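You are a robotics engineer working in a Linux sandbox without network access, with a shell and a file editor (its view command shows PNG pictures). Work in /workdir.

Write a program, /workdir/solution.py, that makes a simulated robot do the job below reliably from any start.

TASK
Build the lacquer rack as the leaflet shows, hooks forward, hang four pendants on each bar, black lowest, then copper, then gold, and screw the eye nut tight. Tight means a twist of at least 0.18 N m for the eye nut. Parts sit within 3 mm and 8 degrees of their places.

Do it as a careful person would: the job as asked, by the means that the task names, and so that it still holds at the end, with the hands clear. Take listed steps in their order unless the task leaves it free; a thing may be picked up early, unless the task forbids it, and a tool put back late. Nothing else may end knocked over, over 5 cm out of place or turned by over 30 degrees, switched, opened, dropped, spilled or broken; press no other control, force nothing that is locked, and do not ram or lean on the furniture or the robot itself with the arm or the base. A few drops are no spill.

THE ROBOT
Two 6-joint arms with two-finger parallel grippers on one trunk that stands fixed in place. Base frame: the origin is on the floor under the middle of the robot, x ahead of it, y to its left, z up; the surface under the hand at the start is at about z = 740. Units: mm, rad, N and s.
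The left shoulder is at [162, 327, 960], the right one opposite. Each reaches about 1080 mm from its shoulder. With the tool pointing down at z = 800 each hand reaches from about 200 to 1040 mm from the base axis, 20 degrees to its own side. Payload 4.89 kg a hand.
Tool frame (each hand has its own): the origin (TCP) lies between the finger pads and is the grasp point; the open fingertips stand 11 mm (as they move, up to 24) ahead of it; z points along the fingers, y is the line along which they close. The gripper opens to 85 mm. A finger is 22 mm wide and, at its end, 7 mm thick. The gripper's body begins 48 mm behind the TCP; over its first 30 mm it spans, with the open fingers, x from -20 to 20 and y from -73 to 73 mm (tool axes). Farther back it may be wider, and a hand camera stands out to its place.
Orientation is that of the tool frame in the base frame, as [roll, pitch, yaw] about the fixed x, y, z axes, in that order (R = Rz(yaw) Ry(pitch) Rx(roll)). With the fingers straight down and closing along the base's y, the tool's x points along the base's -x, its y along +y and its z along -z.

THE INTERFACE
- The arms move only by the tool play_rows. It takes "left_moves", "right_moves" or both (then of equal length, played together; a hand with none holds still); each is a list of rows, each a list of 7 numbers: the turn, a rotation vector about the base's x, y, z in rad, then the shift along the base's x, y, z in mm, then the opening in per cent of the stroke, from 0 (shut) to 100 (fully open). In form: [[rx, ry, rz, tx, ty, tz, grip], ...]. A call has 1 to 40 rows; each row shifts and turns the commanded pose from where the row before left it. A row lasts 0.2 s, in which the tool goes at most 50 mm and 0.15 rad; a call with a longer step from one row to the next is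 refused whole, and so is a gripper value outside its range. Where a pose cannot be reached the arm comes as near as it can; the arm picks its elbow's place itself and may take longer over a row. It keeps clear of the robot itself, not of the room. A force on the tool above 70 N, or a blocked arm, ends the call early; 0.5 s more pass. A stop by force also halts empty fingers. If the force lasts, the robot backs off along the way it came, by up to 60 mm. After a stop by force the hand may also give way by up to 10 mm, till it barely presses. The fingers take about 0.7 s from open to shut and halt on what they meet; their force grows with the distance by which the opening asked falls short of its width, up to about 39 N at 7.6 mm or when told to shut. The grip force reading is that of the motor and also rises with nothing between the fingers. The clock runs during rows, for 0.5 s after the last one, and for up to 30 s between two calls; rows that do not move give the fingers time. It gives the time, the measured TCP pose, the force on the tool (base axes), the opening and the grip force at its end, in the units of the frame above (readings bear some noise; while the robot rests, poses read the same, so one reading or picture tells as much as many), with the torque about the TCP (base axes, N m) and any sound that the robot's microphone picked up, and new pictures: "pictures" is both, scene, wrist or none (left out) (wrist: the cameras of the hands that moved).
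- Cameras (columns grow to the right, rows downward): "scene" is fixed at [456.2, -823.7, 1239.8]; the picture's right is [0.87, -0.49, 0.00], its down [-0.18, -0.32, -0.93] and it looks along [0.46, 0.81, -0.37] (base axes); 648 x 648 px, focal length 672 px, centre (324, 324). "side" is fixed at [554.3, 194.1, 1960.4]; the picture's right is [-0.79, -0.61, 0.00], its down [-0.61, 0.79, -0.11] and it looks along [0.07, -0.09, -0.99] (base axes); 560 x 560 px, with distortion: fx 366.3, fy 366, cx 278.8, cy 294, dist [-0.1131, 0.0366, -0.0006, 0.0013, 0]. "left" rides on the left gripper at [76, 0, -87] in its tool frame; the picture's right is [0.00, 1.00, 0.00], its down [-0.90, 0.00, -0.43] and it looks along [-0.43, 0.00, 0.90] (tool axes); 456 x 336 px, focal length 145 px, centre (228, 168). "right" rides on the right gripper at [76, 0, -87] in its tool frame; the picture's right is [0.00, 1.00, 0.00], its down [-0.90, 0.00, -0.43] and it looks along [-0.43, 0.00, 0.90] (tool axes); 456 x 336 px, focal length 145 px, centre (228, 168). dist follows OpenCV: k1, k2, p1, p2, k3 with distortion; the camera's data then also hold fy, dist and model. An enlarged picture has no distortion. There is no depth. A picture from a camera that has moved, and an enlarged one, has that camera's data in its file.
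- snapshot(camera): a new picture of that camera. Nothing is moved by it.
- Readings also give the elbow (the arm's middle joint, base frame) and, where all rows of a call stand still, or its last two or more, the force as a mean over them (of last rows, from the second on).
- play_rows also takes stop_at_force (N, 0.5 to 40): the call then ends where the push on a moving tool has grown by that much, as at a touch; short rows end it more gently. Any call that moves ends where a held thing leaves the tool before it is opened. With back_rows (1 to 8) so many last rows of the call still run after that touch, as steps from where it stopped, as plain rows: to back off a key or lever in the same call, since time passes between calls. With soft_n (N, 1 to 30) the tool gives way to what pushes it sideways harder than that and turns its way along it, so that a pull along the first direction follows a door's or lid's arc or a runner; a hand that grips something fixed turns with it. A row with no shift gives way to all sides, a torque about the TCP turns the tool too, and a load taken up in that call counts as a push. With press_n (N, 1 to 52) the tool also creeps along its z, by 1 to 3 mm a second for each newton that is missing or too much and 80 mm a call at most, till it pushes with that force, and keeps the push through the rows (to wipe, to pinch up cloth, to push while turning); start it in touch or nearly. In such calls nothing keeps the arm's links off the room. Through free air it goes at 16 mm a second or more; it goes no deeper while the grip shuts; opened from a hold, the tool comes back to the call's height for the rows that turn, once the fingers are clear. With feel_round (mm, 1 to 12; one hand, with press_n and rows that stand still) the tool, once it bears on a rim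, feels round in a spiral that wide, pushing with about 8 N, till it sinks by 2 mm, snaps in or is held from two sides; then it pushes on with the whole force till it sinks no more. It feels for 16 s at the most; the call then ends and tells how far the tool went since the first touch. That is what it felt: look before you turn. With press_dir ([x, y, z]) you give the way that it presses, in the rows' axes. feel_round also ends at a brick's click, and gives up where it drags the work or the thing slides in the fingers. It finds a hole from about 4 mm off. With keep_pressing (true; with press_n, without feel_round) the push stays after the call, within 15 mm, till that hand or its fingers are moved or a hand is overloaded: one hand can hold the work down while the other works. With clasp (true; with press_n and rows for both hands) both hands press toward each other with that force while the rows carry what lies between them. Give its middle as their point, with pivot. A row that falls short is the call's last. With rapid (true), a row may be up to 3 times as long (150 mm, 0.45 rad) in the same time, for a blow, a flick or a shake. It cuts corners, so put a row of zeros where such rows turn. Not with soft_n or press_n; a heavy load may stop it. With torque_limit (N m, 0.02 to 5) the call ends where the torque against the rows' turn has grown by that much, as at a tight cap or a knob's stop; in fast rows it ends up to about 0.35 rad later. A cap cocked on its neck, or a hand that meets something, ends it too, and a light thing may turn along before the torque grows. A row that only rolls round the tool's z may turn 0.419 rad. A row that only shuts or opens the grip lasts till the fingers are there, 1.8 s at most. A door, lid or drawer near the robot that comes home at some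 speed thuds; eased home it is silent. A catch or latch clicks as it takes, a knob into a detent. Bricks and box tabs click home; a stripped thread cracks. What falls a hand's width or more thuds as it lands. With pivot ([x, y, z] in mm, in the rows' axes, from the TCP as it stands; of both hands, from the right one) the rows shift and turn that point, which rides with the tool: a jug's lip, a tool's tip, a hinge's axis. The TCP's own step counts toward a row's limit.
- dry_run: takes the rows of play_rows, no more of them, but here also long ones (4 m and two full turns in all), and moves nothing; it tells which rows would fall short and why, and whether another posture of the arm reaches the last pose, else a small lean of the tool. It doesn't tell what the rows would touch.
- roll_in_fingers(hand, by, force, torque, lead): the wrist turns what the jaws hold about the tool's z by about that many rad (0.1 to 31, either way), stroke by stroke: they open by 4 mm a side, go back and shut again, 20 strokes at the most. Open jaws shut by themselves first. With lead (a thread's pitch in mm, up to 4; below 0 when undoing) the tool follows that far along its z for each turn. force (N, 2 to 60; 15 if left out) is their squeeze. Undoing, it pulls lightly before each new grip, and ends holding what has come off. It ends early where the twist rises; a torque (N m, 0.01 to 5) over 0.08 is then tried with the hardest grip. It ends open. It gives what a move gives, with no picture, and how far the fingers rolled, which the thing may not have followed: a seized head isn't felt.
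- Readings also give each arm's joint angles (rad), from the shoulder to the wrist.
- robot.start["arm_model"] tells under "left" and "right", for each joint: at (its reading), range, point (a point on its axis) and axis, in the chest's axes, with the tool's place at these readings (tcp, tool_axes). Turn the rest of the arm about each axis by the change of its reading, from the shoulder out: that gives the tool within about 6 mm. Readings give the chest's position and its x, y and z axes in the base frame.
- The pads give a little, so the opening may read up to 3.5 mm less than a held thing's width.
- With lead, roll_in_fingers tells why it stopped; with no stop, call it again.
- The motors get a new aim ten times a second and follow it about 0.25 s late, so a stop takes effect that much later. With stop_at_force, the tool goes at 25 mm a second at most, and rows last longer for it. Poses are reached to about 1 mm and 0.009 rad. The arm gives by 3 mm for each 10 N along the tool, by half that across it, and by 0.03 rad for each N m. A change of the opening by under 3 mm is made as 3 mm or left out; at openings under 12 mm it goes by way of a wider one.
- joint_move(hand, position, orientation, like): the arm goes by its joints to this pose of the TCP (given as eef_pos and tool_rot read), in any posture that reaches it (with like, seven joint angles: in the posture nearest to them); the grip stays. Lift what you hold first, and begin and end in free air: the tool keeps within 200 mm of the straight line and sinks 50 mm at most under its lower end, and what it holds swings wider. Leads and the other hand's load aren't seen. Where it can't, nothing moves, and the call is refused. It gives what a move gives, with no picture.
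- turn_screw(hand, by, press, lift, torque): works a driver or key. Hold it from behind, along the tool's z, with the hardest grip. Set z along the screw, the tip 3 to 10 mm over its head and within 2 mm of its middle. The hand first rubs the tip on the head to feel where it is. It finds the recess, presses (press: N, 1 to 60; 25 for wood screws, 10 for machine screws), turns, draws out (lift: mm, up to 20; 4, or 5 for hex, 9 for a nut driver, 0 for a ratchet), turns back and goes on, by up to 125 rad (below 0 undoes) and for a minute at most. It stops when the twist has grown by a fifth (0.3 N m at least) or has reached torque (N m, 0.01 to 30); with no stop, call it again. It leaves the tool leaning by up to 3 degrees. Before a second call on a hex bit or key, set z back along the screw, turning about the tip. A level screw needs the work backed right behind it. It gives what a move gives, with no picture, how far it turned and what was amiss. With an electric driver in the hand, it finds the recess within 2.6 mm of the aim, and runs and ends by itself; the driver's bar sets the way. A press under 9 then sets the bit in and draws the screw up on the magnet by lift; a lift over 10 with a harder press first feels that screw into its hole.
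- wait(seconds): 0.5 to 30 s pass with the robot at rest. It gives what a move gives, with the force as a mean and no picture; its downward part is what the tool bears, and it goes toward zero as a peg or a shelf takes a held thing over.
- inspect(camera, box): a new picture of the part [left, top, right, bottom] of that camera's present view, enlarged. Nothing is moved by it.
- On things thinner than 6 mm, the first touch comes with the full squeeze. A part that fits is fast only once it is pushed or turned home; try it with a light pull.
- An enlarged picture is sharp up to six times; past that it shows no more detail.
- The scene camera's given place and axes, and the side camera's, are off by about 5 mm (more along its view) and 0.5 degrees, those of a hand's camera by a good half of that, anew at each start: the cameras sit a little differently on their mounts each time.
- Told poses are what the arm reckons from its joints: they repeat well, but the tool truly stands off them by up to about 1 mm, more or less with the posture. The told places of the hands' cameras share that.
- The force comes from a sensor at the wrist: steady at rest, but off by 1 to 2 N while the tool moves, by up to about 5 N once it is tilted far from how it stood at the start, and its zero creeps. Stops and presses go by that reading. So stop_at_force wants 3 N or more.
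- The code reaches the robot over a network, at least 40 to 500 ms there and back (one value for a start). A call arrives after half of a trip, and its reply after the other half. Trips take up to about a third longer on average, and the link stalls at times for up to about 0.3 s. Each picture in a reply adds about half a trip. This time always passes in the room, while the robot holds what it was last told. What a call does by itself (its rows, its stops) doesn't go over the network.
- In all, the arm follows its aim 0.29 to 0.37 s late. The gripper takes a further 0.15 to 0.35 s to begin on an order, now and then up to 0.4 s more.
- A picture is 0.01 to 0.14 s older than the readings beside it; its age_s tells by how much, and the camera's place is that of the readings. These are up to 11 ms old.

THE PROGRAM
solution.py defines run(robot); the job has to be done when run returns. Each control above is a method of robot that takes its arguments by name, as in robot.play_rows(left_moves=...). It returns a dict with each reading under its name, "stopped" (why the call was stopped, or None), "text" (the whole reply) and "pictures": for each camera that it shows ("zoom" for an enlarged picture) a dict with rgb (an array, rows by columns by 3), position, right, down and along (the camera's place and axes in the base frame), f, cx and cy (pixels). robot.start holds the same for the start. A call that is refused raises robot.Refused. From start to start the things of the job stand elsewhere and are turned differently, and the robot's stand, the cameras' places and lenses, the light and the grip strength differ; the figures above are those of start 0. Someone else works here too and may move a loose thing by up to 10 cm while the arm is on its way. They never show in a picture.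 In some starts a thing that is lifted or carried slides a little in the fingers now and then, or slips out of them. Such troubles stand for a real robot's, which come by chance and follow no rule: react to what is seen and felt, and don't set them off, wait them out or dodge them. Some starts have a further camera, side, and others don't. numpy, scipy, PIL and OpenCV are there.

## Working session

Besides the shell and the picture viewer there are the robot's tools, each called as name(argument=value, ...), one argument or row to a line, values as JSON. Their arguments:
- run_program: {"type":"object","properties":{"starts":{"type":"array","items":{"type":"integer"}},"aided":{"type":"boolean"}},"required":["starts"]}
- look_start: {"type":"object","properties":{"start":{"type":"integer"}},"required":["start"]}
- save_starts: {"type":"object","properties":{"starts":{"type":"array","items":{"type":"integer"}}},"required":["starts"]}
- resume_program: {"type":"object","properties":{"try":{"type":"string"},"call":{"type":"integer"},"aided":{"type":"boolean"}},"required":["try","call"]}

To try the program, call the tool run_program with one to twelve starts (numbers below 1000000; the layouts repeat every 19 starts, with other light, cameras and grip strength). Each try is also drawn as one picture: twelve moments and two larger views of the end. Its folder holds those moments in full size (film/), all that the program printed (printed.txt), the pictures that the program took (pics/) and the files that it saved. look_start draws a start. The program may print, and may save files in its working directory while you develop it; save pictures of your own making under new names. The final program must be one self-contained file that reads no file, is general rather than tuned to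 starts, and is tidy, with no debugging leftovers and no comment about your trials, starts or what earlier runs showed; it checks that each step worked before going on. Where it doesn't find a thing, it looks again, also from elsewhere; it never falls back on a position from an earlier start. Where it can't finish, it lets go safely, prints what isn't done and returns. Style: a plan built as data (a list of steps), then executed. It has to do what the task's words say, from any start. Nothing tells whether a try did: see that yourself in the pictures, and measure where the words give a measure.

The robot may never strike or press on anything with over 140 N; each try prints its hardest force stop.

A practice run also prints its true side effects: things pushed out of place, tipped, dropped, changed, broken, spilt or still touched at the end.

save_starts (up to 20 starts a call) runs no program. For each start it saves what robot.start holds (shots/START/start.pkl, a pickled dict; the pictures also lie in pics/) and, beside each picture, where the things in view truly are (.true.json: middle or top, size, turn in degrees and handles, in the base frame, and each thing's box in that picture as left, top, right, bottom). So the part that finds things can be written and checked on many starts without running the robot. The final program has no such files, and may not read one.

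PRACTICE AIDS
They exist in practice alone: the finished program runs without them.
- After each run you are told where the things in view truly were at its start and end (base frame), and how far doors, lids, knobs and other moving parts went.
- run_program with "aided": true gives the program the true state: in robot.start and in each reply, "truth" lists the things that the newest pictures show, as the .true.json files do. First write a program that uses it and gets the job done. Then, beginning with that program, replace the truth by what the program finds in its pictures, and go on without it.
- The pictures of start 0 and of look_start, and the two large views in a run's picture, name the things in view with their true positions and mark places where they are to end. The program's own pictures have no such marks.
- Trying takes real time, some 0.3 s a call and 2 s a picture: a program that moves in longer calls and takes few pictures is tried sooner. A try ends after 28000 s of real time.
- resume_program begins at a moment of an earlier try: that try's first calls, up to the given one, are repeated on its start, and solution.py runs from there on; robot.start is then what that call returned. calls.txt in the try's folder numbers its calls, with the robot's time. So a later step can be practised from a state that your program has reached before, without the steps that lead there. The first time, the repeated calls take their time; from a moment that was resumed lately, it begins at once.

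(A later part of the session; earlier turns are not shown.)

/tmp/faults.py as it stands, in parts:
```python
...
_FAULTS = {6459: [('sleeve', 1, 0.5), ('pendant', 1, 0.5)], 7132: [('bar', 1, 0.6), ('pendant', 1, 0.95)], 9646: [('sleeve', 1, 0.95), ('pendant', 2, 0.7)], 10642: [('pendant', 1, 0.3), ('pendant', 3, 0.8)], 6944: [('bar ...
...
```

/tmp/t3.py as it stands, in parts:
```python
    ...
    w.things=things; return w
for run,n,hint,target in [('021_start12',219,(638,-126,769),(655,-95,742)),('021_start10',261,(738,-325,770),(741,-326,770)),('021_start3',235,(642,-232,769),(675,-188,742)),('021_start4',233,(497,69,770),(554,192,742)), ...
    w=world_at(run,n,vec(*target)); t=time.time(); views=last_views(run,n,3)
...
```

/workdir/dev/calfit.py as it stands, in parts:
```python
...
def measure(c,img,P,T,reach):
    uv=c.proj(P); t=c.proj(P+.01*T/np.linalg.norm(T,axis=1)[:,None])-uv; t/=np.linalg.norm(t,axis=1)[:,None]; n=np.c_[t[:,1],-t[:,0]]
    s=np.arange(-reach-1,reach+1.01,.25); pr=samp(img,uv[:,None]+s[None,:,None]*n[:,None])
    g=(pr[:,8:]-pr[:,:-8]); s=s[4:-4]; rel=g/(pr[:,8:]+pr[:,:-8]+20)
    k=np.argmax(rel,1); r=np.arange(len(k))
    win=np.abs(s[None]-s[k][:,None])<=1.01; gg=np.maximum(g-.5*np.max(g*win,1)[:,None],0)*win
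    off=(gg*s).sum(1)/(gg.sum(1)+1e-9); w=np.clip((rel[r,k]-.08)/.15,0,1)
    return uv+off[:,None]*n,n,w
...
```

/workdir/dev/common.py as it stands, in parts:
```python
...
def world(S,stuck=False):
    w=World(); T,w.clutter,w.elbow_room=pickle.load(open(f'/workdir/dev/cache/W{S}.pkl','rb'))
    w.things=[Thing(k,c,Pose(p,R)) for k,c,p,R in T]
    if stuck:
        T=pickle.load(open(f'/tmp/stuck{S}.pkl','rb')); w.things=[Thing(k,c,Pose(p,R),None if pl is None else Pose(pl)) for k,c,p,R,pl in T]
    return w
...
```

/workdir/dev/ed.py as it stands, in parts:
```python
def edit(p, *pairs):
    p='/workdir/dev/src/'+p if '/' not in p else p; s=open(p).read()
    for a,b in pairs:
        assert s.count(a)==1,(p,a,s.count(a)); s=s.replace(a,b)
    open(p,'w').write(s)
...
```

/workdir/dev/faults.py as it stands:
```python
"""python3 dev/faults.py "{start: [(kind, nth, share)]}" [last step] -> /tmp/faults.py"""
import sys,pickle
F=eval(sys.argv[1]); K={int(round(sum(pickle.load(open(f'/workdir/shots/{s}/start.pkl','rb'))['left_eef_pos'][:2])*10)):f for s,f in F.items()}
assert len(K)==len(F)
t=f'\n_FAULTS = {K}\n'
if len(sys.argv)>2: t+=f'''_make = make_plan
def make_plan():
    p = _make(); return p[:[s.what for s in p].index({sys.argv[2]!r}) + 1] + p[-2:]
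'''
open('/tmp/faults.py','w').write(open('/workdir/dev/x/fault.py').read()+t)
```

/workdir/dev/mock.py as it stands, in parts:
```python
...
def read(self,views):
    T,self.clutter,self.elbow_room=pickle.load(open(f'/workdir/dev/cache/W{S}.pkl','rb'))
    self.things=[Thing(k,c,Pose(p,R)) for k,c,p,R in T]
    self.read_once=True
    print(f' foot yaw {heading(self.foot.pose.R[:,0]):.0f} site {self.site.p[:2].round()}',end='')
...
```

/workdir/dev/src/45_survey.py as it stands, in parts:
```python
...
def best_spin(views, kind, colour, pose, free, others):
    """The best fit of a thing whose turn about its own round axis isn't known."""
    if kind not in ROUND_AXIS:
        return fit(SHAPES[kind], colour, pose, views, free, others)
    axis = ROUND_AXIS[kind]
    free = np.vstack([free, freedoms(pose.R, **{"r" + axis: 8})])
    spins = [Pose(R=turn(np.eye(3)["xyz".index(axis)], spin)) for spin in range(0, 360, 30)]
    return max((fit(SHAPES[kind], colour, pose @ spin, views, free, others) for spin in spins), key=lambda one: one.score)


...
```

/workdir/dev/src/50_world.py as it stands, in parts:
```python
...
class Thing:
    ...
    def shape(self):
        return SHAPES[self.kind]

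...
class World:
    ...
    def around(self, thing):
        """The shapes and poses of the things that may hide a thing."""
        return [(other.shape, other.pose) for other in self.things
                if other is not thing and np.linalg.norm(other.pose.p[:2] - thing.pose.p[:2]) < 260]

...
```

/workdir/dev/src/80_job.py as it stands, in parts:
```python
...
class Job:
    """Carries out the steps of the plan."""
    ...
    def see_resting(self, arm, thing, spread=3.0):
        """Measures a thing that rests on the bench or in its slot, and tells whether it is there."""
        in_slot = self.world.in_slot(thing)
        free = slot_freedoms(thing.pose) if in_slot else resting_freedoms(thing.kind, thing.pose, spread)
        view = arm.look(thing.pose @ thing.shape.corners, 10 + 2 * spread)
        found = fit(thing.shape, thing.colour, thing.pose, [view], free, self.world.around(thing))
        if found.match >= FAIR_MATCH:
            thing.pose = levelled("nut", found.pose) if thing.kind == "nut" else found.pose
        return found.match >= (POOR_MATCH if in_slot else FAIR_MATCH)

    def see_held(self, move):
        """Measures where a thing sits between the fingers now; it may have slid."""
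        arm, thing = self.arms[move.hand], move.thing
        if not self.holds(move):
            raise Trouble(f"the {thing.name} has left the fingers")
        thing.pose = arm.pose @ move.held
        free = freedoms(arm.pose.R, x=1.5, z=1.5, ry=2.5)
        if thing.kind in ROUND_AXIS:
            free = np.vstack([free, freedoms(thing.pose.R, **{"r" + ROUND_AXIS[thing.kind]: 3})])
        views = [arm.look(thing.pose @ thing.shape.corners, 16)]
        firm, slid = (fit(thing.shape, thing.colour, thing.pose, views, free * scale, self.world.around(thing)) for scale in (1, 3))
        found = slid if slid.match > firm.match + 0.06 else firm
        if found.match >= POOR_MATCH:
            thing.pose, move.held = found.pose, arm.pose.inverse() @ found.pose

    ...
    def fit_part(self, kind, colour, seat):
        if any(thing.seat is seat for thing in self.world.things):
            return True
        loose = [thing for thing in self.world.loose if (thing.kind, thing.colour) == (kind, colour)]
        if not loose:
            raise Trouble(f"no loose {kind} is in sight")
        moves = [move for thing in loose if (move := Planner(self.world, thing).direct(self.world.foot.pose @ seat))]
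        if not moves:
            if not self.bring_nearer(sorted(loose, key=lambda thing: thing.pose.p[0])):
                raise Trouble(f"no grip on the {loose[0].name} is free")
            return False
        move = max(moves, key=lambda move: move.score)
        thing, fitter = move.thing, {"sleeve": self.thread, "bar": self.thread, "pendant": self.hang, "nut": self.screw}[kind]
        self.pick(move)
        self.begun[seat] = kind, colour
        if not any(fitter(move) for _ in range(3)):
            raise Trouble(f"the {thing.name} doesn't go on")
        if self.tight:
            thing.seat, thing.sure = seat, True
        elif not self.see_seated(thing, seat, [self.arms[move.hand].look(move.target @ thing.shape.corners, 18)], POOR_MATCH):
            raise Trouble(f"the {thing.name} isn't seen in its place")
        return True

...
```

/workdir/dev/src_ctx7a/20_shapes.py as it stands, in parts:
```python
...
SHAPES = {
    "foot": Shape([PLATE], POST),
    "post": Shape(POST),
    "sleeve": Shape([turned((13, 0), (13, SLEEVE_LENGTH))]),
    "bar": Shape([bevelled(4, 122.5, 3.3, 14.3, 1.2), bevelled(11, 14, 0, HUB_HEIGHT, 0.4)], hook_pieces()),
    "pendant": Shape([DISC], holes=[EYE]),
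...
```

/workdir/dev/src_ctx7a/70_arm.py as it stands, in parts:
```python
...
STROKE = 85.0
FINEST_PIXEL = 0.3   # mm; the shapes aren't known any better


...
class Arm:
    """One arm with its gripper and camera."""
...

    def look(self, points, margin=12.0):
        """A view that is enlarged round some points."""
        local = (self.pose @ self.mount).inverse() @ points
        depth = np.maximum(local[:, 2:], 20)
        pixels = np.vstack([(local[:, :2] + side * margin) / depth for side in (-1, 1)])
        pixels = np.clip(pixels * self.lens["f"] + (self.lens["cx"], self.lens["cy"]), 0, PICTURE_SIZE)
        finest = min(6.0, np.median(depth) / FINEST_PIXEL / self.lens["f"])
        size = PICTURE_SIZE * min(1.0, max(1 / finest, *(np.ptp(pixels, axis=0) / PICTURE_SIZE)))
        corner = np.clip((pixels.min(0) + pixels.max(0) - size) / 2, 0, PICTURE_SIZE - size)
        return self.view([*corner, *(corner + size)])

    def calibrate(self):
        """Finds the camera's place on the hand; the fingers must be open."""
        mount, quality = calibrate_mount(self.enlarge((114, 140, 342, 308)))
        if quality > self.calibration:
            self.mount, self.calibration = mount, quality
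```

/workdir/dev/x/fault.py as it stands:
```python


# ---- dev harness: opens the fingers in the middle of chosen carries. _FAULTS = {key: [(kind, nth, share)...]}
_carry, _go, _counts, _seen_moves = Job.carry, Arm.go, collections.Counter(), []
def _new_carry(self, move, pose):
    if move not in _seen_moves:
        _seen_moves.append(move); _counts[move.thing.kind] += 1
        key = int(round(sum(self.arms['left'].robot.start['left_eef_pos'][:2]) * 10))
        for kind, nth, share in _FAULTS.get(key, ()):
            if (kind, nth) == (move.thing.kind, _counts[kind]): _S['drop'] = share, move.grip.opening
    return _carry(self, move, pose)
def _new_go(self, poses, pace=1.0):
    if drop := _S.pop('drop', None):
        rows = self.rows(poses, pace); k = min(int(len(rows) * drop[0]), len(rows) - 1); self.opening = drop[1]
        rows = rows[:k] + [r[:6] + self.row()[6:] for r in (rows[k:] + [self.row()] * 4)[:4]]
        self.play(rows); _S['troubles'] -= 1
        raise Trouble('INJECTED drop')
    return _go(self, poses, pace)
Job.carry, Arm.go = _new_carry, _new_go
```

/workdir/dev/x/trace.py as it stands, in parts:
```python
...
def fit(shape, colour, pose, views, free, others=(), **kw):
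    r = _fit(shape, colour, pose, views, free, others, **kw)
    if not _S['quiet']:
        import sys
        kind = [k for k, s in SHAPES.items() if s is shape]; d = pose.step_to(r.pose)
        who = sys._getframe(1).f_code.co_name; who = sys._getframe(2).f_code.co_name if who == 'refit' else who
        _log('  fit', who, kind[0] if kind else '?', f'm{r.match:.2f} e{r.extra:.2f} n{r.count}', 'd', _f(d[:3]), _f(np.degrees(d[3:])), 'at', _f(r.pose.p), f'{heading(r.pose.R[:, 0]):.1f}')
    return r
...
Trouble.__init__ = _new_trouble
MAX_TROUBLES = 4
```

View /workdir/dev/v/m1.png

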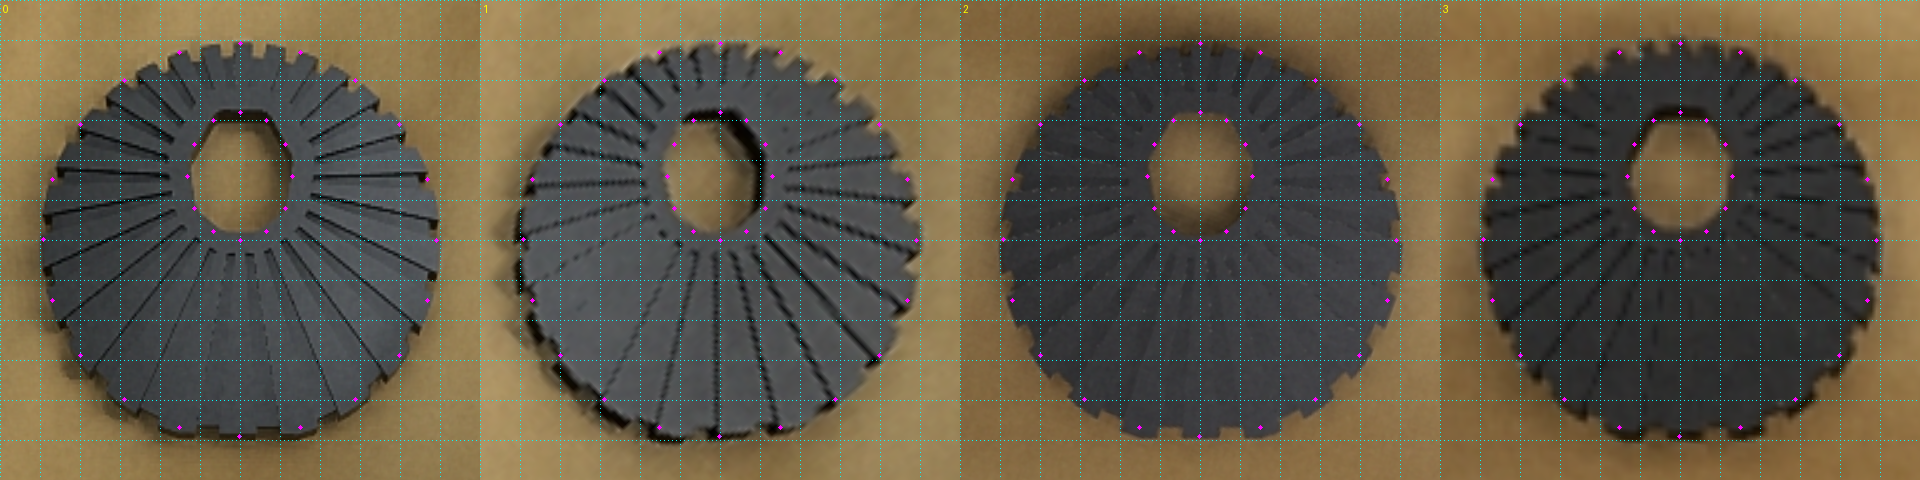

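```bash
cd /workdir && cat > /tmp/e8.py <<'EOF'
exec(open('/workdir/dev/ed.py').read())
edit('45_survey.py',('''    return max((fit(SHAPES[kind], colour, pose @ spin, views, free, others) for spin in spins), key=lambda one: one.score)''',
'''    fits = [fit(SHAPES[kind], colour, pose @ spin, views, free, others) for spin in spins]
    most = max(one.count for one in fits)
    return max(fits, key=lambda one: one.match * (one.count + most))'''))
edit('70_arm.py',('''FINEST_PIXEL = 0.3   # mm; the shapes aren't known any better
''','''FINE_PIXEL, COARSE_PIXEL = 0.3, 0.42   # mm; the shapes aren't known any better, least of all a pendant's toothed rim
'''),
('def look(self, points, margin=12.0):','def look(self, points, margin=12.0, pixel=FINE_PIXEL):'),
('np.median(depth) / FINEST_PIXEL /','np.median(depth) / pixel /'),
('''    def calibrate(self):''','''    def look_at(self, thing, margin):
        return self.look(thing.pose @ thing.shape.corners, margin, COARSE_PIXEL if thing.kind == "pendant" else FINE_PIXEL)

    def calibrate(self):'''))
edit('80_job.py',('view = arm.look(thing.pose @ thing.shape.corners, 10 + 2 * spread)','view = arm.look_at(thing, 10 + 2 * spread)'),
('views = [arm.look(thing.pose @ thing.shape.corners, 16)]','views = [arm.look_at(thing, 16)]'),
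('[self.arms[move.hand].look(move.target @ thing.shape.corners, 18)]','[self.arms[move.hand].look_at(thing, 20)]'),
('''        firm, slid = (fit(thing.shape, thing.colour, thing.pose, views, free * scale, self.world.around(thing)) for scale in (1, 3))
''','''        measure = functools.partial(fit, thing.shape, thing.colour, thing.pose, views, others=self.world.around(thing))
        firm, slid = measure(free), measure(3 * free)
'''))
edit('/workdir/dev/x/fault.py',('''Job.carry, Arm.go = _new_carry, _new_go
''','''Job.carry, Arm.go = _new_carry, _new_go
_fit_part = Job.fit_part
def _new_fit_part(self, kind, colour, seat):
    key = int(round(sum(self.arms['left'].robot.start['left_eef_pos'][:2]) * 10))
    for k, a, b in _FAULTS.get(key, ()):
        if k == 'colour' and colour in (a, b) and kind == 'pendant': return _fit_part(self, kind, a if colour == b else b, seat)
    return _fit_part(self, kind, colour, seat)
Job.fit_part = _new_fit_part
'''))
edit('/workdir/dev/x/trace.py',('MAX_TROUBLES = 4','MAX_TROUBLES = 3'))
EOF
python3 /tmp/e8.py; export OMP_NUM_THREADS=1 OPENBLAS_NUM_THREADS=1; sed -i 's/\[int(sys.argv\[1\])::2\]/[1:2]/' /tmp/t3.py; (python3 /tmp/t3.py 0 | tail -3 & python3 dev/mock.py 0 3 -a | cut -c1-900; wait)
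python3 dev/faults.py "{3:[('pendant',1,.5),('pendant',4,.97)], 4:[('colour','black','gold'),('pendant',1,.95),('pendant',4,.6)], 5:[('colour','black','copper'),('pendant',1,.7),('pendant',4,.9)], 6:[('colour','black','gold'),('pendant',1,.3),('pendant',3,.8)], 9:[('colour','black','copper'),('pendant',1,.85),('pendant',4,.95)], 10:[('pendant',1,.85),('pendant',4,.25)], 15:[('pendant',1,.6),('pendant',4,.8)], 12:[('colour','black','copper'),('pendant',1,.25),('pendant',3,.5)]}" "black pendant 4" && bash dev/build.sh /tmp/faults.py; (while true; do free -m | sed -n 2p; sleep 20; done > /tmp/mem.log 2>&1 &) ; sleep 1
```

```text
0: foot yaw 174 site [619. -20.]  bar (643,46) l L1 w22 lean0>0 s12 -> (650,240);  sleeve (750,42) l L1 w26 lean0>0 s12 -> (680,180);  sleeve (645,-109) r L1 w26 lean0>0 s12 -> (650,-240);  bar (650,240) l L1 w22 lean40>-151 s8 -> (680,270);  bar (973,-11) r L1 w5 lean35>-0 s7 -> (950,-30);  bar (1035,-20) r L1 w5 lean35>-0 s6 -> (830,-30);  nut (1089,-276) r L2 wNone lean42>1 s2 -> (650,-330);  nut (650,-330) r L1 w26 lean43>91 s12 -> (650,-330);
    m0.59/0.53 n315 [ 740.4 -326.5  769.1] [-0.02 -1.    0.09]
    m0.57/0.49 n320 [ 740.4 -326.6  769.6] [-0.02 -1.    0.02]
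021_start10 (741, -326, 770) black pendant [ 740.4 -326.6  769.6] up[-0.02 -1.    0.02] 8s
2117 solution.pyTraceback (most recent call last):
  File "/workdir/dev/mock.py", line 71, in <module>
    try: run(R)
         ~~~^^^
  File "src", line 1973, in run
  File "src", line 1962, in carry_out
  File "src", line 1900, in fit_part
  File "src", line 1900, in <genexpr>
  File "src", line 1753, in thread
  File "src", line 1746, in aim
  File "src", line 1579, in see_held
TypeError: <lambda>() got an unexpected keyword argument 'others'
```

```bash
cd /workdir && ls && wc -l dev/src/*.py solution.py && cat /tmp/faults.py | head -60 && free -m && tail -3 /tmp/mem.log
```

```text
dev
pics
runs
shots
solution.py
start0
    16 dev/src/00_head.py
   110 dev/src/10_geometry.py
   168 dev/src/20_shapes.py
   171 dev/src/30_camera.py
   115 dev/src/40_fit.py
   179 dev/src/45_survey.py
   227 dev/src/50_world.py
   148 dev/src/55_space.py
   244 dev/src/60_moves.py
   106 dev/src/70_arm.py
   490 dev/src/80_job.py
  2117 solution.py
  4091 total


# ---- dev harness: opens the fingers in the middle of chosen carries. _FAULTS = {key: [(kind, nth, share)...]}
_carry, _go, _counts, _seen_moves = Job.carry, Arm.go, collections.Counter(), []
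def _new_carry(self, move, pose):
    if move not in _seen_moves:
        _seen_moves.append(move); _counts[move.thing.kind] += 1
        key = int(round(sum(self.arms['left'].robot.start['left_eef_pos'][:2]) * 10))
        for kind, nth, share in _FAULTS.get(key, ()):
            if (kind, nth) == (move.thing.kind, _counts[kind]): _S['drop'] = share, move.grip.opening
    return _carry(self, move, pose)
def _new_go(self, poses, pace=1.0):
    if drop := _S.pop('drop', None):
        rows = self.rows(poses, pace); k = min(int(len(rows) * drop[0]), len(rows) - 1); self.opening = drop[1]
        rows = rows[:k] + [r[:6] + self.row()[6:] for r in (rows[k:] + [self.row()] * 4)[:4]]
        self.play(rows); _S['troubles'] -= 1
        raise Trouble('INJECTED drop')
    return _go(self, poses, pace)
Job.carry, Arm.go = _new_carry, _new_go
_fit_part = Job.fit_part
def _new_fit_part(self, kind, colour, seat):
    key = int(round(sum(self.arms['left'].robot.start['left_eef_pos'][:2]) * 10))
    for k, a, b in _FAULTS.get(key, ()):
        if k == 'colour' and colour in (a, b) and kind == 'pendant': return _fit_part(self, kind, a if colour == b else b, seat)
    return _fit_part(self, kind, colour, seat)
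Job.fit_part = _new_fit_part

_FAULTS = {6459: [('pendant', 1, 0.5), ('pendant', 4, 0.97)], 7132: [('colour', 'black', 'gold'), ('pendant', 1, 0.95), ('pendant', 4, 0.6)], 9646: [('colour', 'black', 'copper'), ('pendant', 1, 0.7), ('pendant', 4, 0.9)], 10642: [('colour', 'black', 'gold'), ('pendant', 1, 0.3), ('pendant', 3, 0.8)], 6944: [('colour', 'black', 'copper'), ('pendant', 1, 0.85), ('pendant', 4, 0.95)], 6311: [('pendant', 1, 0.85), ('pendant', 4, 0.25)], 7448: [('pendant', 1, 0.6), ('pendant', 4, 0.8)], 8246: [('colour', 'black', 'copper'), ('pendant', 1, 0.25), ('pendant', 3, 0.5)]}
_make = make_plan
def make_plan():
    p = _make(); return p[:[s.what for s in p].index('black pendant 4') + 1] + p[-2:]
               total        used        free      shared  buff/cache   available
Mem:            3987         359        3307          13         545        3627
Swap:              0           0           0
Mem:            3987         376        3262          13         573        3610
Mem:            3987         363        3297          13         552        3623
```

run_program(
  starts=[3,4,5,6,9,10,12,15],
  aided=true,
)

```text
start 3: the program ran to its end; ended at 1340 s after 491 calls; force stops 0; side effects: none; picture: runs/022_start3/film.png
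truly, at the start (base frame, mm): rack foot middle [766.0, -77.0, 859.0], turned 74.0 degrees; spacer sleeve middle [948.0, 92.0, 767.0], turned 44.0 degrees; hook bar middle [594.0, -20.0, 748.0], turned 100.0 degrees; black fan pendant middle [705.0, 85.0, 770.0], turned -90.0 degrees; black fan pendant middle [741.0, -325.0, 770.0], turned -90.0 degrees; black fan pendant middle [813.0, 85.0, 770.0], turned -90.0 degrees; black fan pendant middle [849.0, -325.0, 770.0], turned -90.0 degrees; spacer sleeve middle [853.0, 163.0, 767.0], turned 177.0 degrees; hook bar middle [900.0, -150.0, 748.0], turned -93.0 degrees; copper fan pendant middle [705.0, -325.0, 770.0], turned -90.0 degrees; copper fan pendant middle [777.0, 85.0, 770.0], turned -90.0 degrees; copper fan pendant middle [813.0, -325.0, 770.0], turned -90.0 degrees; copper fan pendant middle [885.0, 85.0, 770.0], turned -90.0 degrees; spacer sleeve middle [825.0, -198.0, 767.0], turned 90.0 degrees; hook bar middle [974.0, -120.0, 748.0], turned -90.0 degrees; gold fan pendant middle [741.0, 85.0, 770.0], turned -90.0 degrees
truly, at the end (base frame, mm): rack foot middle [534.0, -126.0, 859.0], turned 74.0 degrees; spacer sleeve middle [948.0, 92.0, 767.0], turned 44.0 degrees; hook bar middle [617.0, 191.0, 748.0], turned -170.0 degrees; black fan pendant middle [539.0, -87.0, 801.0], turned 74.0 degrees; black fan pendant middle [518.0, -160.0, 799.0], turned 74.0 degrees; black fan pendant middle [497.0, -232.0, 797.0], turned 74.0 degrees; black fan pendant middle [509.0, -401.0, 764.0], turned -105.0 degrees; spacer sleeve middle [853.0, 163.0, 767.0], turned 177.0 degrees; hook bar middle [879.0, -120.0, 748.0], turned -94.0 degrees; copper fan pendant middle [705.0, -325.0, 770.0], turned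 -90.0 degrees; copper fan pendant middle [777.0, 85.0, 770.0], turned -90.0 degrees; copper fan pendant middle [813.0, -325.0, 770.0], turned -90.0 degrees; copper fan pendant middle [885.0, 85.0, 770.0], turned -90.0 degrees; spacer sleeve middle [509.0, -119.0, 783.0], turned 165.0 degrees; hook bar middle [521.0, -122.0, 818.0], turned 74.0 degrees; gold fan pendant middle [741.0, 85.0, 770.0], turned -90.0 degrees
black pendant 1: INJECTED drop
black pendant 3: INJECTED drop
clear the foot's way: the black pendant isn't where it was
black pendant 4: no loose pendant is in sight
black pendant 4: no loose pendant is in sight
ABORT too many troubles: no loose pendant is in sight
[491 calls, wall 1870 s, cpu 356 s, 538 MB]

start 4: the program ran to its end; ended at 876 s after 343 calls; force stops 0; side effects: none; picture: runs/022_start4/film.png
truly, at the start (base frame, mm): rack foot middle [784.0, 26.0, 859.0], turned -95.0 degrees; spacer sleeve middle [800.0, 311.0, 767.0], turned 162.0 degrees; hook bar middle [587.0, 8.0, 748.0], turned -137.0 degrees; black fan pendant middle [705.0, 235.0, 770.0], turned -90.0 degrees; black fan pendant middle [741.0, -175.0, 770.0], turned -90.0 degrees; black fan pendant middle [813.0, 235.0, 770.0], turned -90.0 degrees; black fan pendant middle [849.0, -175.0, 770.0], turned -90.0 degrees; spacer sleeve middle [677.0, 313.0, 767.0], turned -154.0 degrees; hook bar middle [891.0, 46.0, 748.0], turned 94.0 degrees; copper fan pendant middle [705.0, -175.0, 770.0], turned -90.0 degrees; copper fan pendant middle [777.0, 235.0, 770.0], turned -90.0 degrees; copper fan pendant middle [813.0, -175.0, 770.0], turned -90.0 degrees; copper fan pendant middle [885.0, 235.0, 770.0], turned -90.0 degrees; spacer sleeve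 middle [838.0, -233.0, 767.0], turned -2.0 degrees; hook bar middle [967.0, 43.0, 748.0], turned -89.0 degrees; gold fan pendant middle [741.0, 235.0, 770.0], turned -90.0 degrees
truly, at the end (base frame, mm): rack foot middle [544.0, 32.0, 859.0], turned -94.0 degrees; spacer sleeve middle [800.0, 311.0, 767.0], turned 162.0 degrees; hook bar middle [580.0, -273.0, 748.0], turned -77.0 degrees; black fan pendant middle [705.0, 235.0, 770.0], turned -90.0 degrees; black fan pendant middle [741.0, -175.0, 770.0], turned -90.0 degrees; black fan pendant middle [813.0, 235.0, 770.0], turned -90.0 degrees; black fan pendant middle [849.0, -175.0, 770.0], turned -90.0 degrees; spacer sleeve middle [569.0, 29.0, 783.0], turned 104.0 degrees; hook bar middle [891.0, 46.0, 748.0], turned 94.0 degrees; copper fan pendant middle [705.0, -175.0, 770.0], turned -90.0 degrees; copper fan pendant middle [777.0, 235.0, 770.0], turned -90.0 degrees; copper fan pendant middle [813.0, -175.0, 770.0], turned -90.0 degrees; copper fan pendant middle [885.0, 235.0, 770.0], turned -90.0 degrees; spacer sleeve middle [838.0, -233.0, 767.0], turned -2.0 degrees; hook bar middle [558.0, 31.0, 818.0], turned -94.0 degrees; gold fan pendant middle [534.0, 269.0, 742.0], turned -96.0 degrees
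black pendant 1: INJECTED drop
black pendant 1: the gold pendant isn't where it was
black pendant 1: the gold pendant isn't where it was
black pendant 1: the gold pendant isn't where it was
ABORT too many troubles: the gold pendant isn't where it was
[343 calls, wall 1295 s, cpu 205 s, 530 MB]

start 5: the program ran to its end; ended at 896 s after 312 calls; force stops 0; side effects: none; picture: runs/022_start5/film.png
truly, at the start (base frame, mm): rack foot middle [755.0, 30.0, 859.0], turned -90.0 degrees; spacer sleeve middle [760.0, 154.0, 767.0], turned -113.0 degrees; hook bar middle [563.0, 74.0, 748.0], turned -54.0 degrees; black fan pendant middle [655.0, 235.0, 770.0], turned -90.0 degrees; black fan pendant middle [691.0, -175.0, 770.0], turned -90.0 degrees; black fan pendant middle [763.0, 235.0, 770.0], turned -90.0 degrees; black fan pendant middle [799.0, -175.0, 770.0], turned -90.0 degrees; spacer sleeve middle [794.0, 331.0, 767.0], turned -136.0 degrees; hook bar middle [861.0, 30.0, 748.0], turned -90.0 degrees; copper fan pendant middle [655.0, -175.0, 770.0], turned -90.0 degrees; copper fan pendant middle [727.0, 235.0, 770.0], turned -90.0 degrees; copper fan pendant middle [763.0, -175.0, 770.0], turned -90.0 degrees; copper fan pendant middle [835.0, 235.0, 770.0], turned -90.0 degrees; spacer sleeve middle [699.0, -103.0, 767.0], turned 139.0 degrees; hook bar middle [924.0, 30.0, 748.0], turned -90.0 degrees; gold fan pendant middle [691.0, 235.0, 770.0], turned -90.0 degrees
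truly, at the end (base frame, mm): rack foot middle [498.0, 30.0, 859.0], turned -90.0 degrees; spacer sleeve middle [760.0, 154.0, 767.0], turned -113.0 degrees; hook bar middle [523.0, 310.0, 748.0], turned -144.0 degrees; black fan pendant middle [655.0, 235.0, 770.0], turned -90.0 degrees; black fan pendant middle [691.0, -175.0, 770.0], turned -90.0 degrees; black fan pendant middle [763.0, 235.0, 770.0], turned -90.0 degrees; black fan pendant middle [799.0, -175.0, 770.0], turned -90.0 degrees; spacer sleeve middle [794.0, 331.0, 767.0], turned -136.0 degrees; hook bar middle [861.0, 30.0, 748.0], turned -90.0 degrees; copper fan pendant middle [655.0, -175.0, 770.0], turned -90.0 degrees; copper fan pendant middle [404.0, 69.0, 742.0], turned -90.0 degrees; copper fan pendant middle [763.0, -175.0, 770.0], turned -90.0 degrees; copper fan pendant middle [835.0, 235.0, 770.0], turned -90.0 degrees; spacer sleeve middle [523.0, 29.0, 783.0], turned -19.0 degrees; hook bar middle [512.0, 29.0, 818.0], turned -89.0 degrees; gold fan pendant middle [691.0, 235.0, 770.0], turned -90.0 degrees
black pendant 1: INJECTED drop
clear the foot's way: the copper pendant isn't where it was
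clear the foot's way: the copper pendant isn't where it was
clear the foot's way: the copper pendant isn't where it was
ABORT too many troubles: the copper pendant isn't where it was
[312 calls, wall 1226 s, cpu 140 s, 413 MB]

start 6: the program ran to its end; ended at 1147 s after 498 calls; force stops 0; side effects: none; picture: runs/022_start6/film.png
truly, at the start (base frame, mm): rack foot middle [786.0, 146.0, 859.0], turned 66.0 degrees; spacer sleeve middle [828.0, 429.0, 767.0], turned -118.0 degrees; hook bar middle [621.0, 96.0, 748.0], turned -100.0 degrees; black fan pendant middle [705.0, 285.0, 770.0], turned -90.0 degrees; black fan pendant middle [741.0, -125.0, 770.0], turned -90.0 degrees; black fan pendant middle [813.0, 285.0, 770.0], turned -90.0 degrees; black fan pendant middle [849.0, -125.0, 770.0], turned -90.0 degrees; spacer sleeve middle [661.0, 347.0, 767.0], turned 22.0 degrees; hook bar middle [911.0, 76.0, 748.0], turned -88.0 degrees; copper fan pendant middle [705.0, -125.0, 770.0], turned -90.0 degrees; copper fan pendant middle [777.0, 285.0, 770.0], turned -90.0 degrees; copper fan pendant middle [813.0, -125.0, 770.0], turned -90.0 degrees; copper fan pendant middle [885.0, 285.0, 770.0], turned -90.0 degrees; spacer sleeve middle [1020.0, -185.0, 767.0], turned 138.0 degrees; hook bar middle [974.0, 80.0, 748.0], turned -90.0 degrees; gold fan pendant middle [741.0, 285.0, 770.0], turned -90.0 degrees
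truly, at the end (base frame, mm): rack foot middle [562.0, 90.0, 859.0], turned 77.0 degrees; spacer sleeve middle [828.0, 429.0, 767.0], turned -118.0 degrees; hook bar middle [579.0, -268.0, 748.0], turned -100.0 degrees; black fan pendant middle [705.0, 285.0, 770.0], turned -90.0 degrees; black fan pendant middle [741.0, -125.0, 770.0], turned -90.0 degrees; black fan pendant middle [813.0, 285.0, 770.0], turned -90.0 degrees; black fan pendant middle [849.0, -125.0, 770.0], turned -90.0 degrees; spacer sleeve middle [538.0, 96.0, 783.0], turned -96.0 degrees; hook bar middle [911.0, 76.0, 748.0], turned -88.0 degrees; copper fan pendant middle [705.0, -125.0, 770.0], turned -90.0 degrees; copper fan pendant middle [777.0, 285.0, 770.0], turned -90.0 degrees; copper fan pendant middle [813.0, -125.0, 770.0], turned -90.0 degrees; copper fan pendant middle [885.0, 285.0, 770.0], turned -90.0 degrees; spacer sleeve middle [1020.0, -185.0, 767.0], turned 138.0 degrees; hook bar middle [549.0, 93.0, 818.0], turned 76.0 degrees; gold fan pendant middle [565.0, 128.0, 801.0], turned -104.0 degrees
clear the foot's way: the fingers missed the bar
slide the foot within reach: stopped in row 25 (left hand): the held thing left the tool; the commanded pose is now the measured one
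black pendant 1: INJECTED drop
black pendant 2: INJECTED drop
black pendant 4: stopped in row 5 (left hand): the held thing left the tool; the commanded pose is now the measured one
Not done: black pendant 4, check the rack, hands clear
[498 calls, wall 1729 s, cpu 202 s, 515 MB]

start 9: the program ran to its end; ended at 845 s after 325 calls; force stops 0; side effects: none; picture: runs/022_start9/film.png
truly, at the start (base frame, mm): rack foot middle [724.0, -50.0, 859.0], turned 161.0 degrees; spacer sleeve middle [843.0, 206.0, 767.0], turned 28.0 degrees; hook bar middle [508.0, -57.0, 748.0], turned -104.0 degrees; black fan pendant middle [655.0, 135.0, 770.0], turned -90.0 degrees; black fan pendant middle [691.0, -275.0, 770.0], turned -90.0 degrees; black fan pendant middle [763.0, 135.0, 770.0], turned -90.0 degrees; black fan pendant middle [799.0, -275.0, 770.0], turned -90.0 degrees; spacer sleeve middle [624.0, 209.0, 767.0], turned 173.0 degrees; hook bar middle [861.0, -70.0, 748.0], turned -90.0 degrees; copper fan pendant middle [655.0, -275.0, 770.0], turned -90.0 degrees; copper fan pendant middle [727.0, 135.0, 770.0], turned -90.0 degrees; copper fan pendant middle [763.0, -275.0, 770.0], turned -90.0 degrees; copper fan pendant middle [835.0, 135.0, 770.0], turned -90.0 degrees; spacer sleeve middle [952.0, -326.0, 767.0], turned 153.0 degrees; hook bar middle [924.0, -70.0, 748.0], turned -90.0 degrees; gold fan pendant middle [691.0, 135.0, 770.0], turned -90.0 degrees
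truly, at the end (base frame, mm): rack foot middle [488.0, -44.0, 859.0], turned 162.0 degrees; spacer sleeve middle [843.0, 206.0, 767.0], turned 28.0 degrees; hook bar middle [483.0, -57.0, 818.0], turned 162.0 degrees; black fan pendant middle [655.0, 135.0, 770.0], turned -90.0 degrees; black fan pendant middle [691.0, -275.0, 770.0], turned -90.0 degrees; black fan pendant middle [763.0, 135.0, 770.0], turned -90.0 degrees; black fan pendant middle [799.0, -275.0, 770.0], turned -90.0 degrees; spacer sleeve middle [480.0, -68.0, 783.0], turned 156.0 degrees; hook bar middle [861.0, -70.0, 748.0], turned -90.0 degrees; copper fan pendant middle [469.0, -210.0, 742.0], turned 93.0 degrees; copper fan pendant middle [727.0, 135.0, 770.0], turned -90.0 degrees; copper fan pendant middle [763.0, -275.0, 770.0], turned -90.0 degrees; copper fan pendant middle [835.0, 135.0, 770.0], turned -90.0 degrees; spacer sleeve middle [952.0, -326.0, 767.0], turned 153.0 degrees; hook bar middle [755.0, -82.0, 748.0], turned -119.0 degrees; gold fan pendant middle [691.0, 135.0, 770.0], turned -90.0 degrees
black pendant 1: INJECTED drop
black pendant 1: the copper pendant isn't where it was
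black pendant 1: the copper pendant isn't where it was
black pendant 1: the copper pendant isn't where it was
ABORT too many troubles: the copper pendant isn't where it was
[325 calls, wall 1324 s, cpu 226 s, 616 MB]

start 10: the program ran to its end; ended at 988 s after 413 calls; force stops 0; side effects: none; picture: runs/022_start10/film.png
truly, at the start (base frame, mm): rack foot middle [805.0, -120.0, 859.0], turned -90.0 degrees; spacer sleeve middle [713.0, 174.0, 767.0], turned -174.0 degrees; hook bar middle [560.0, -125.0, 748.0], turned -52.0 degrees; black fan pendant middle [705.0, 85.0, 770.0], turned -90.0 degrees; black fan pendant middle [741.0, -325.0, 770.0], turned -90.0 degrees; black fan pendant middle [813.0, 85.0, 770.0], turned -90.0 degrees; black fan pendant middle [849.0, -325.0, 770.0], turned -90.0 degrees; spacer sleeve middle [703.0, 3.0, 767.0], turned -19.0 degrees; hook bar middle [911.0, -120.0, 748.0], turned -90.0 degrees; copper fan pendant middle [705.0, -325.0, 770.0], turned -90.0 degrees; copper fan pendant middle [777.0, 85.0, 770.0], turned -90.0 degrees; copper fan pendant middle [813.0, -325.0, 770.0], turned -90.0 degrees; copper fan pendant middle [885.0, 85.0, 770.0], turned -90.0 degrees; spacer sleeve middle [828.0, -234.0, 767.0], turned -164.0 degrees; hook bar middle [974.0, -120.0, 748.0], turned -90.0 degrees; gold fan pendant middle [741.0, 85.0, 770.0], turned -90.0 degrees
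truly, at the end (base frame, mm): rack foot middle [547.0, -120.0, 859.0], turned -91.0 degrees; spacer sleeve middle [713.0, 174.0, 767.0], turned -174.0 degrees; hook bar middle [561.0, -120.0, 818.0], turned -90.0 degrees; black fan pendant middle [539.0, -84.0, 758.0], turned -90.0 degrees; black fan pendant middle [553.0, -158.0, 800.0], turned -90.0 degrees; black fan pendant middle [553.0, -82.0, 799.0], turned -90.0 degrees; black fan pendant middle [554.0, -8.0, 799.0], turned 90.0 degrees; spacer sleeve middle [572.0, -120.0, 783.0], turned -108.0 degrees; hook bar middle [911.0, -120.0, 748.0], turned -90.0 degrees; copper fan pendant middle [705.0, -325.0, 770.0], turned -90.0 degrees; copper fan pendant middle [777.0, 85.0, 770.0], turned -90.0 degrees; copper fan pendant middle [813.0, -325.0, 770.0], turned -90.0 degrees; copper fan pendant middle [885.0, 85.0, 770.0], turned -90.0 degrees; spacer sleeve middle [828.0, -234.0, 767.0], turned -164.0 degrees; hook bar middle [483.0, -509.0, 748.0], turned 89.0 degrees; gold fan pendant middle [741.0, 85.0, 770.0], turned -90.0 degrees
black pendant 1: INJECTED drop
black pendant 3: INJECTED drop
black pendant 4: no grip on the black pendant is free
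black pendant 4: no grip on the black pendant is free
black pendant 4: no grip on the black pendant is free
ABORT too many troubles: no grip on the black pendant is free
[413 calls, wall 1546 s, cpu 255 s, 548 MB]

start 12: the program ran to its end; ended at 941 s after 346 calls; force stops 0; side effects: none; picture: runs/022_start12/film.png
truly, at the start (base frame, mm): rack foot middle [724.0, 61.0, 859.0], turned 75.0 degrees; spacer sleeve middle [978.0, 286.0, 767.0], turned 135.0 degrees; hook bar middle [551.0, 4.0, 748.0], turned 84.0 degrees; black fan pendant middle [655.0, 235.0, 770.0], turned -90.0 degrees; black fan pendant middle [691.0, -175.0, 770.0], turned -90.0 degrees; black fan pendant middle [763.0, 235.0, 770.0], turned -90.0 degrees; black fan pendant middle [799.0, -175.0, 770.0], turned -90.0 degrees; spacer sleeve middle [911.0, 206.0, 767.0], turned 69.0 degrees; hook bar middle [849.0, 3.0, 748.0], turned -86.0 degrees; copper fan pendant middle [655.0, -175.0, 770.0], turned -90.0 degrees; copper fan pendant middle [727.0, 235.0, 770.0], turned -90.0 degrees; copper fan pendant middle [763.0, -175.0, 770.0], turned -90.0 degrees; copper fan pendant middle [835.0, 235.0, 770.0], turned -90.0 degrees; spacer sleeve middle [713.0, -234.0, 767.0], turned -177.0 degrees; hook bar middle [922.0, 31.0, 748.0], turned -90.0 degrees; gold fan pendant middle [691.0, 235.0, 770.0], turned -90.0 degrees
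truly, at the end (base frame, mm): rack foot middle [505.0, 22.0, 859.0], turned 75.0 degrees; spacer sleeve middle [978.0, 286.0, 767.0], turned 135.0 degrees; hook bar middle [535.0, 289.0, 748.0], turned 24.0 degrees; black fan pendant middle [655.0, 235.0, 770.0], turned -90.0 degrees; black fan pendant middle [691.0, -175.0, 770.0], turned -90.0 degrees; black fan pendant middle [763.0, 235.0, 770.0], turned -90.0 degrees; black fan pendant middle [799.0, -175.0, 770.0], turned -90.0 degrees; spacer sleeve middle [481.0, 29.0, 783.0], turned -51.0 degrees; hook bar middle [849.0, 3.0, 748.0], turned -86.0 degrees; copper fan pendant middle [680.0, 60.0, 742.0], turned 23.0 degrees; copper fan pendant middle [727.0, 235.0, 770.0], turned -90.0 degrees; copper fan pendant middle [763.0, -175.0, 770.0], turned -90.0 degrees; copper fan pendant middle [835.0, 235.0, 770.0], turned -90.0 degrees; spacer sleeve middle [713.0, -234.0, 767.0], turned -177.0 degrees; hook bar middle [492.0, 26.0, 818.0], turned 75.0 degrees; gold fan pendant middle [691.0, 235.0, 770.0], turned -90.0 degrees
black pendant 1: INJECTED drop
black pendant 1: the copper pendant isn't where it was
black pendant 1: the copper pendant isn't where it was
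black pendant 1: the copper pendant isn't where it was
ABORT too many troubles: the copper pendant isn't where it was
[346 calls, wall 1403 s, cpu 207 s, 559 MB]

start 15: the program ran to its end; ended at 1068 s after 442 calls; force stops 0; side effects: none; picture: runs/022_start15/film.png
truly, at the start (base frame, mm): rack foot middle [721.0, -82.0, 859.0], turned -92.0 degrees; spacer sleeve middle [733.0, 36.0, 767.0], turned -18.0 degrees; hook bar middle [526.0, -107.0, 748.0], turned -129.0 degrees; black fan pendant middle [655.0, 135.0, 770.0], turned -90.0 degrees; black fan pendant middle [691.0, -275.0, 770.0], turned -90.0 degrees; black fan pendant middle [763.0, 135.0, 770.0], turned -90.0 degrees; black fan pendant middle [799.0, -275.0, 770.0], turned -90.0 degrees; spacer sleeve middle [813.0, 221.0, 767.0], turned 101.0 degrees; hook bar middle [828.0, -34.0, 748.0], turned -89.0 degrees; copper fan pendant middle [655.0, -275.0, 770.0], turned -90.0 degrees; copper fan pendant middle [727.0, 135.0, 770.0], turned -90.0 degrees; copper fan pendant middle [763.0, -275.0, 770.0], turned -90.0 degrees; copper fan pendant middle [835.0, 135.0, 770.0], turned -90.0 degrees; spacer sleeve middle [915.0, -223.0, 767.0], turned 175.0 degrees; hook bar middle [891.0, -16.0, 748.0], turned -90.0 degrees; gold fan pendant middle [691.0, 135.0, 770.0], turned -90.0 degrees
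truly, at the end (base frame, mm): rack foot middle [496.0, -70.0, 859.0], turned -92.0 degrees; spacer sleeve middle [521.0, -71.0, 783.0], turned -109.0 degrees; hook bar middle [519.0, -388.0, 748.0], turned -99.0 degrees; black fan pendant middle [651.0, 1.0, 742.0], turned -14.0 degrees; black fan pendant middle [389.0, 193.0, 765.0], turned -84.0 degrees; black fan pendant middle [504.0, -32.0, 800.0], turned -92.0 degrees; black fan pendant middle [500.0, -108.0, 800.0], turned -92.0 degrees; spacer sleeve middle [813.0, 221.0, 767.0], turned 101.0 degrees; hook bar middle [510.0, -70.0, 818.0], turned -92.0 degrees; copper fan pendant middle [655.0, -275.0, 770.0], turned -90.0 degrees; copper fan pendant middle [727.0, 135.0, 770.0], turned -90.0 degrees; copper fan pendant middle [763.0, -275.0, 770.0], turned -90.0 degrees; copper fan pendant middle [835.0, 135.0, 770.0], turned -90.0 degrees; spacer sleeve middle [915.0, -223.0, 767.0], turned 175.0 degrees; hook bar middle [538.0, 197.0, 748.0], turned 30.0 degrees; gold fan pendant middle [691.0, 135.0, 770.0], turned -90.0 degrees
black pendant 1: INJECTED drop
black pendant 2: INJECTED drop
Not done: black pendant 3, black pendant 4, check the rack, hands clear
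[442 calls, wall 1637 s, cpu 228 s, 564 MB]
```

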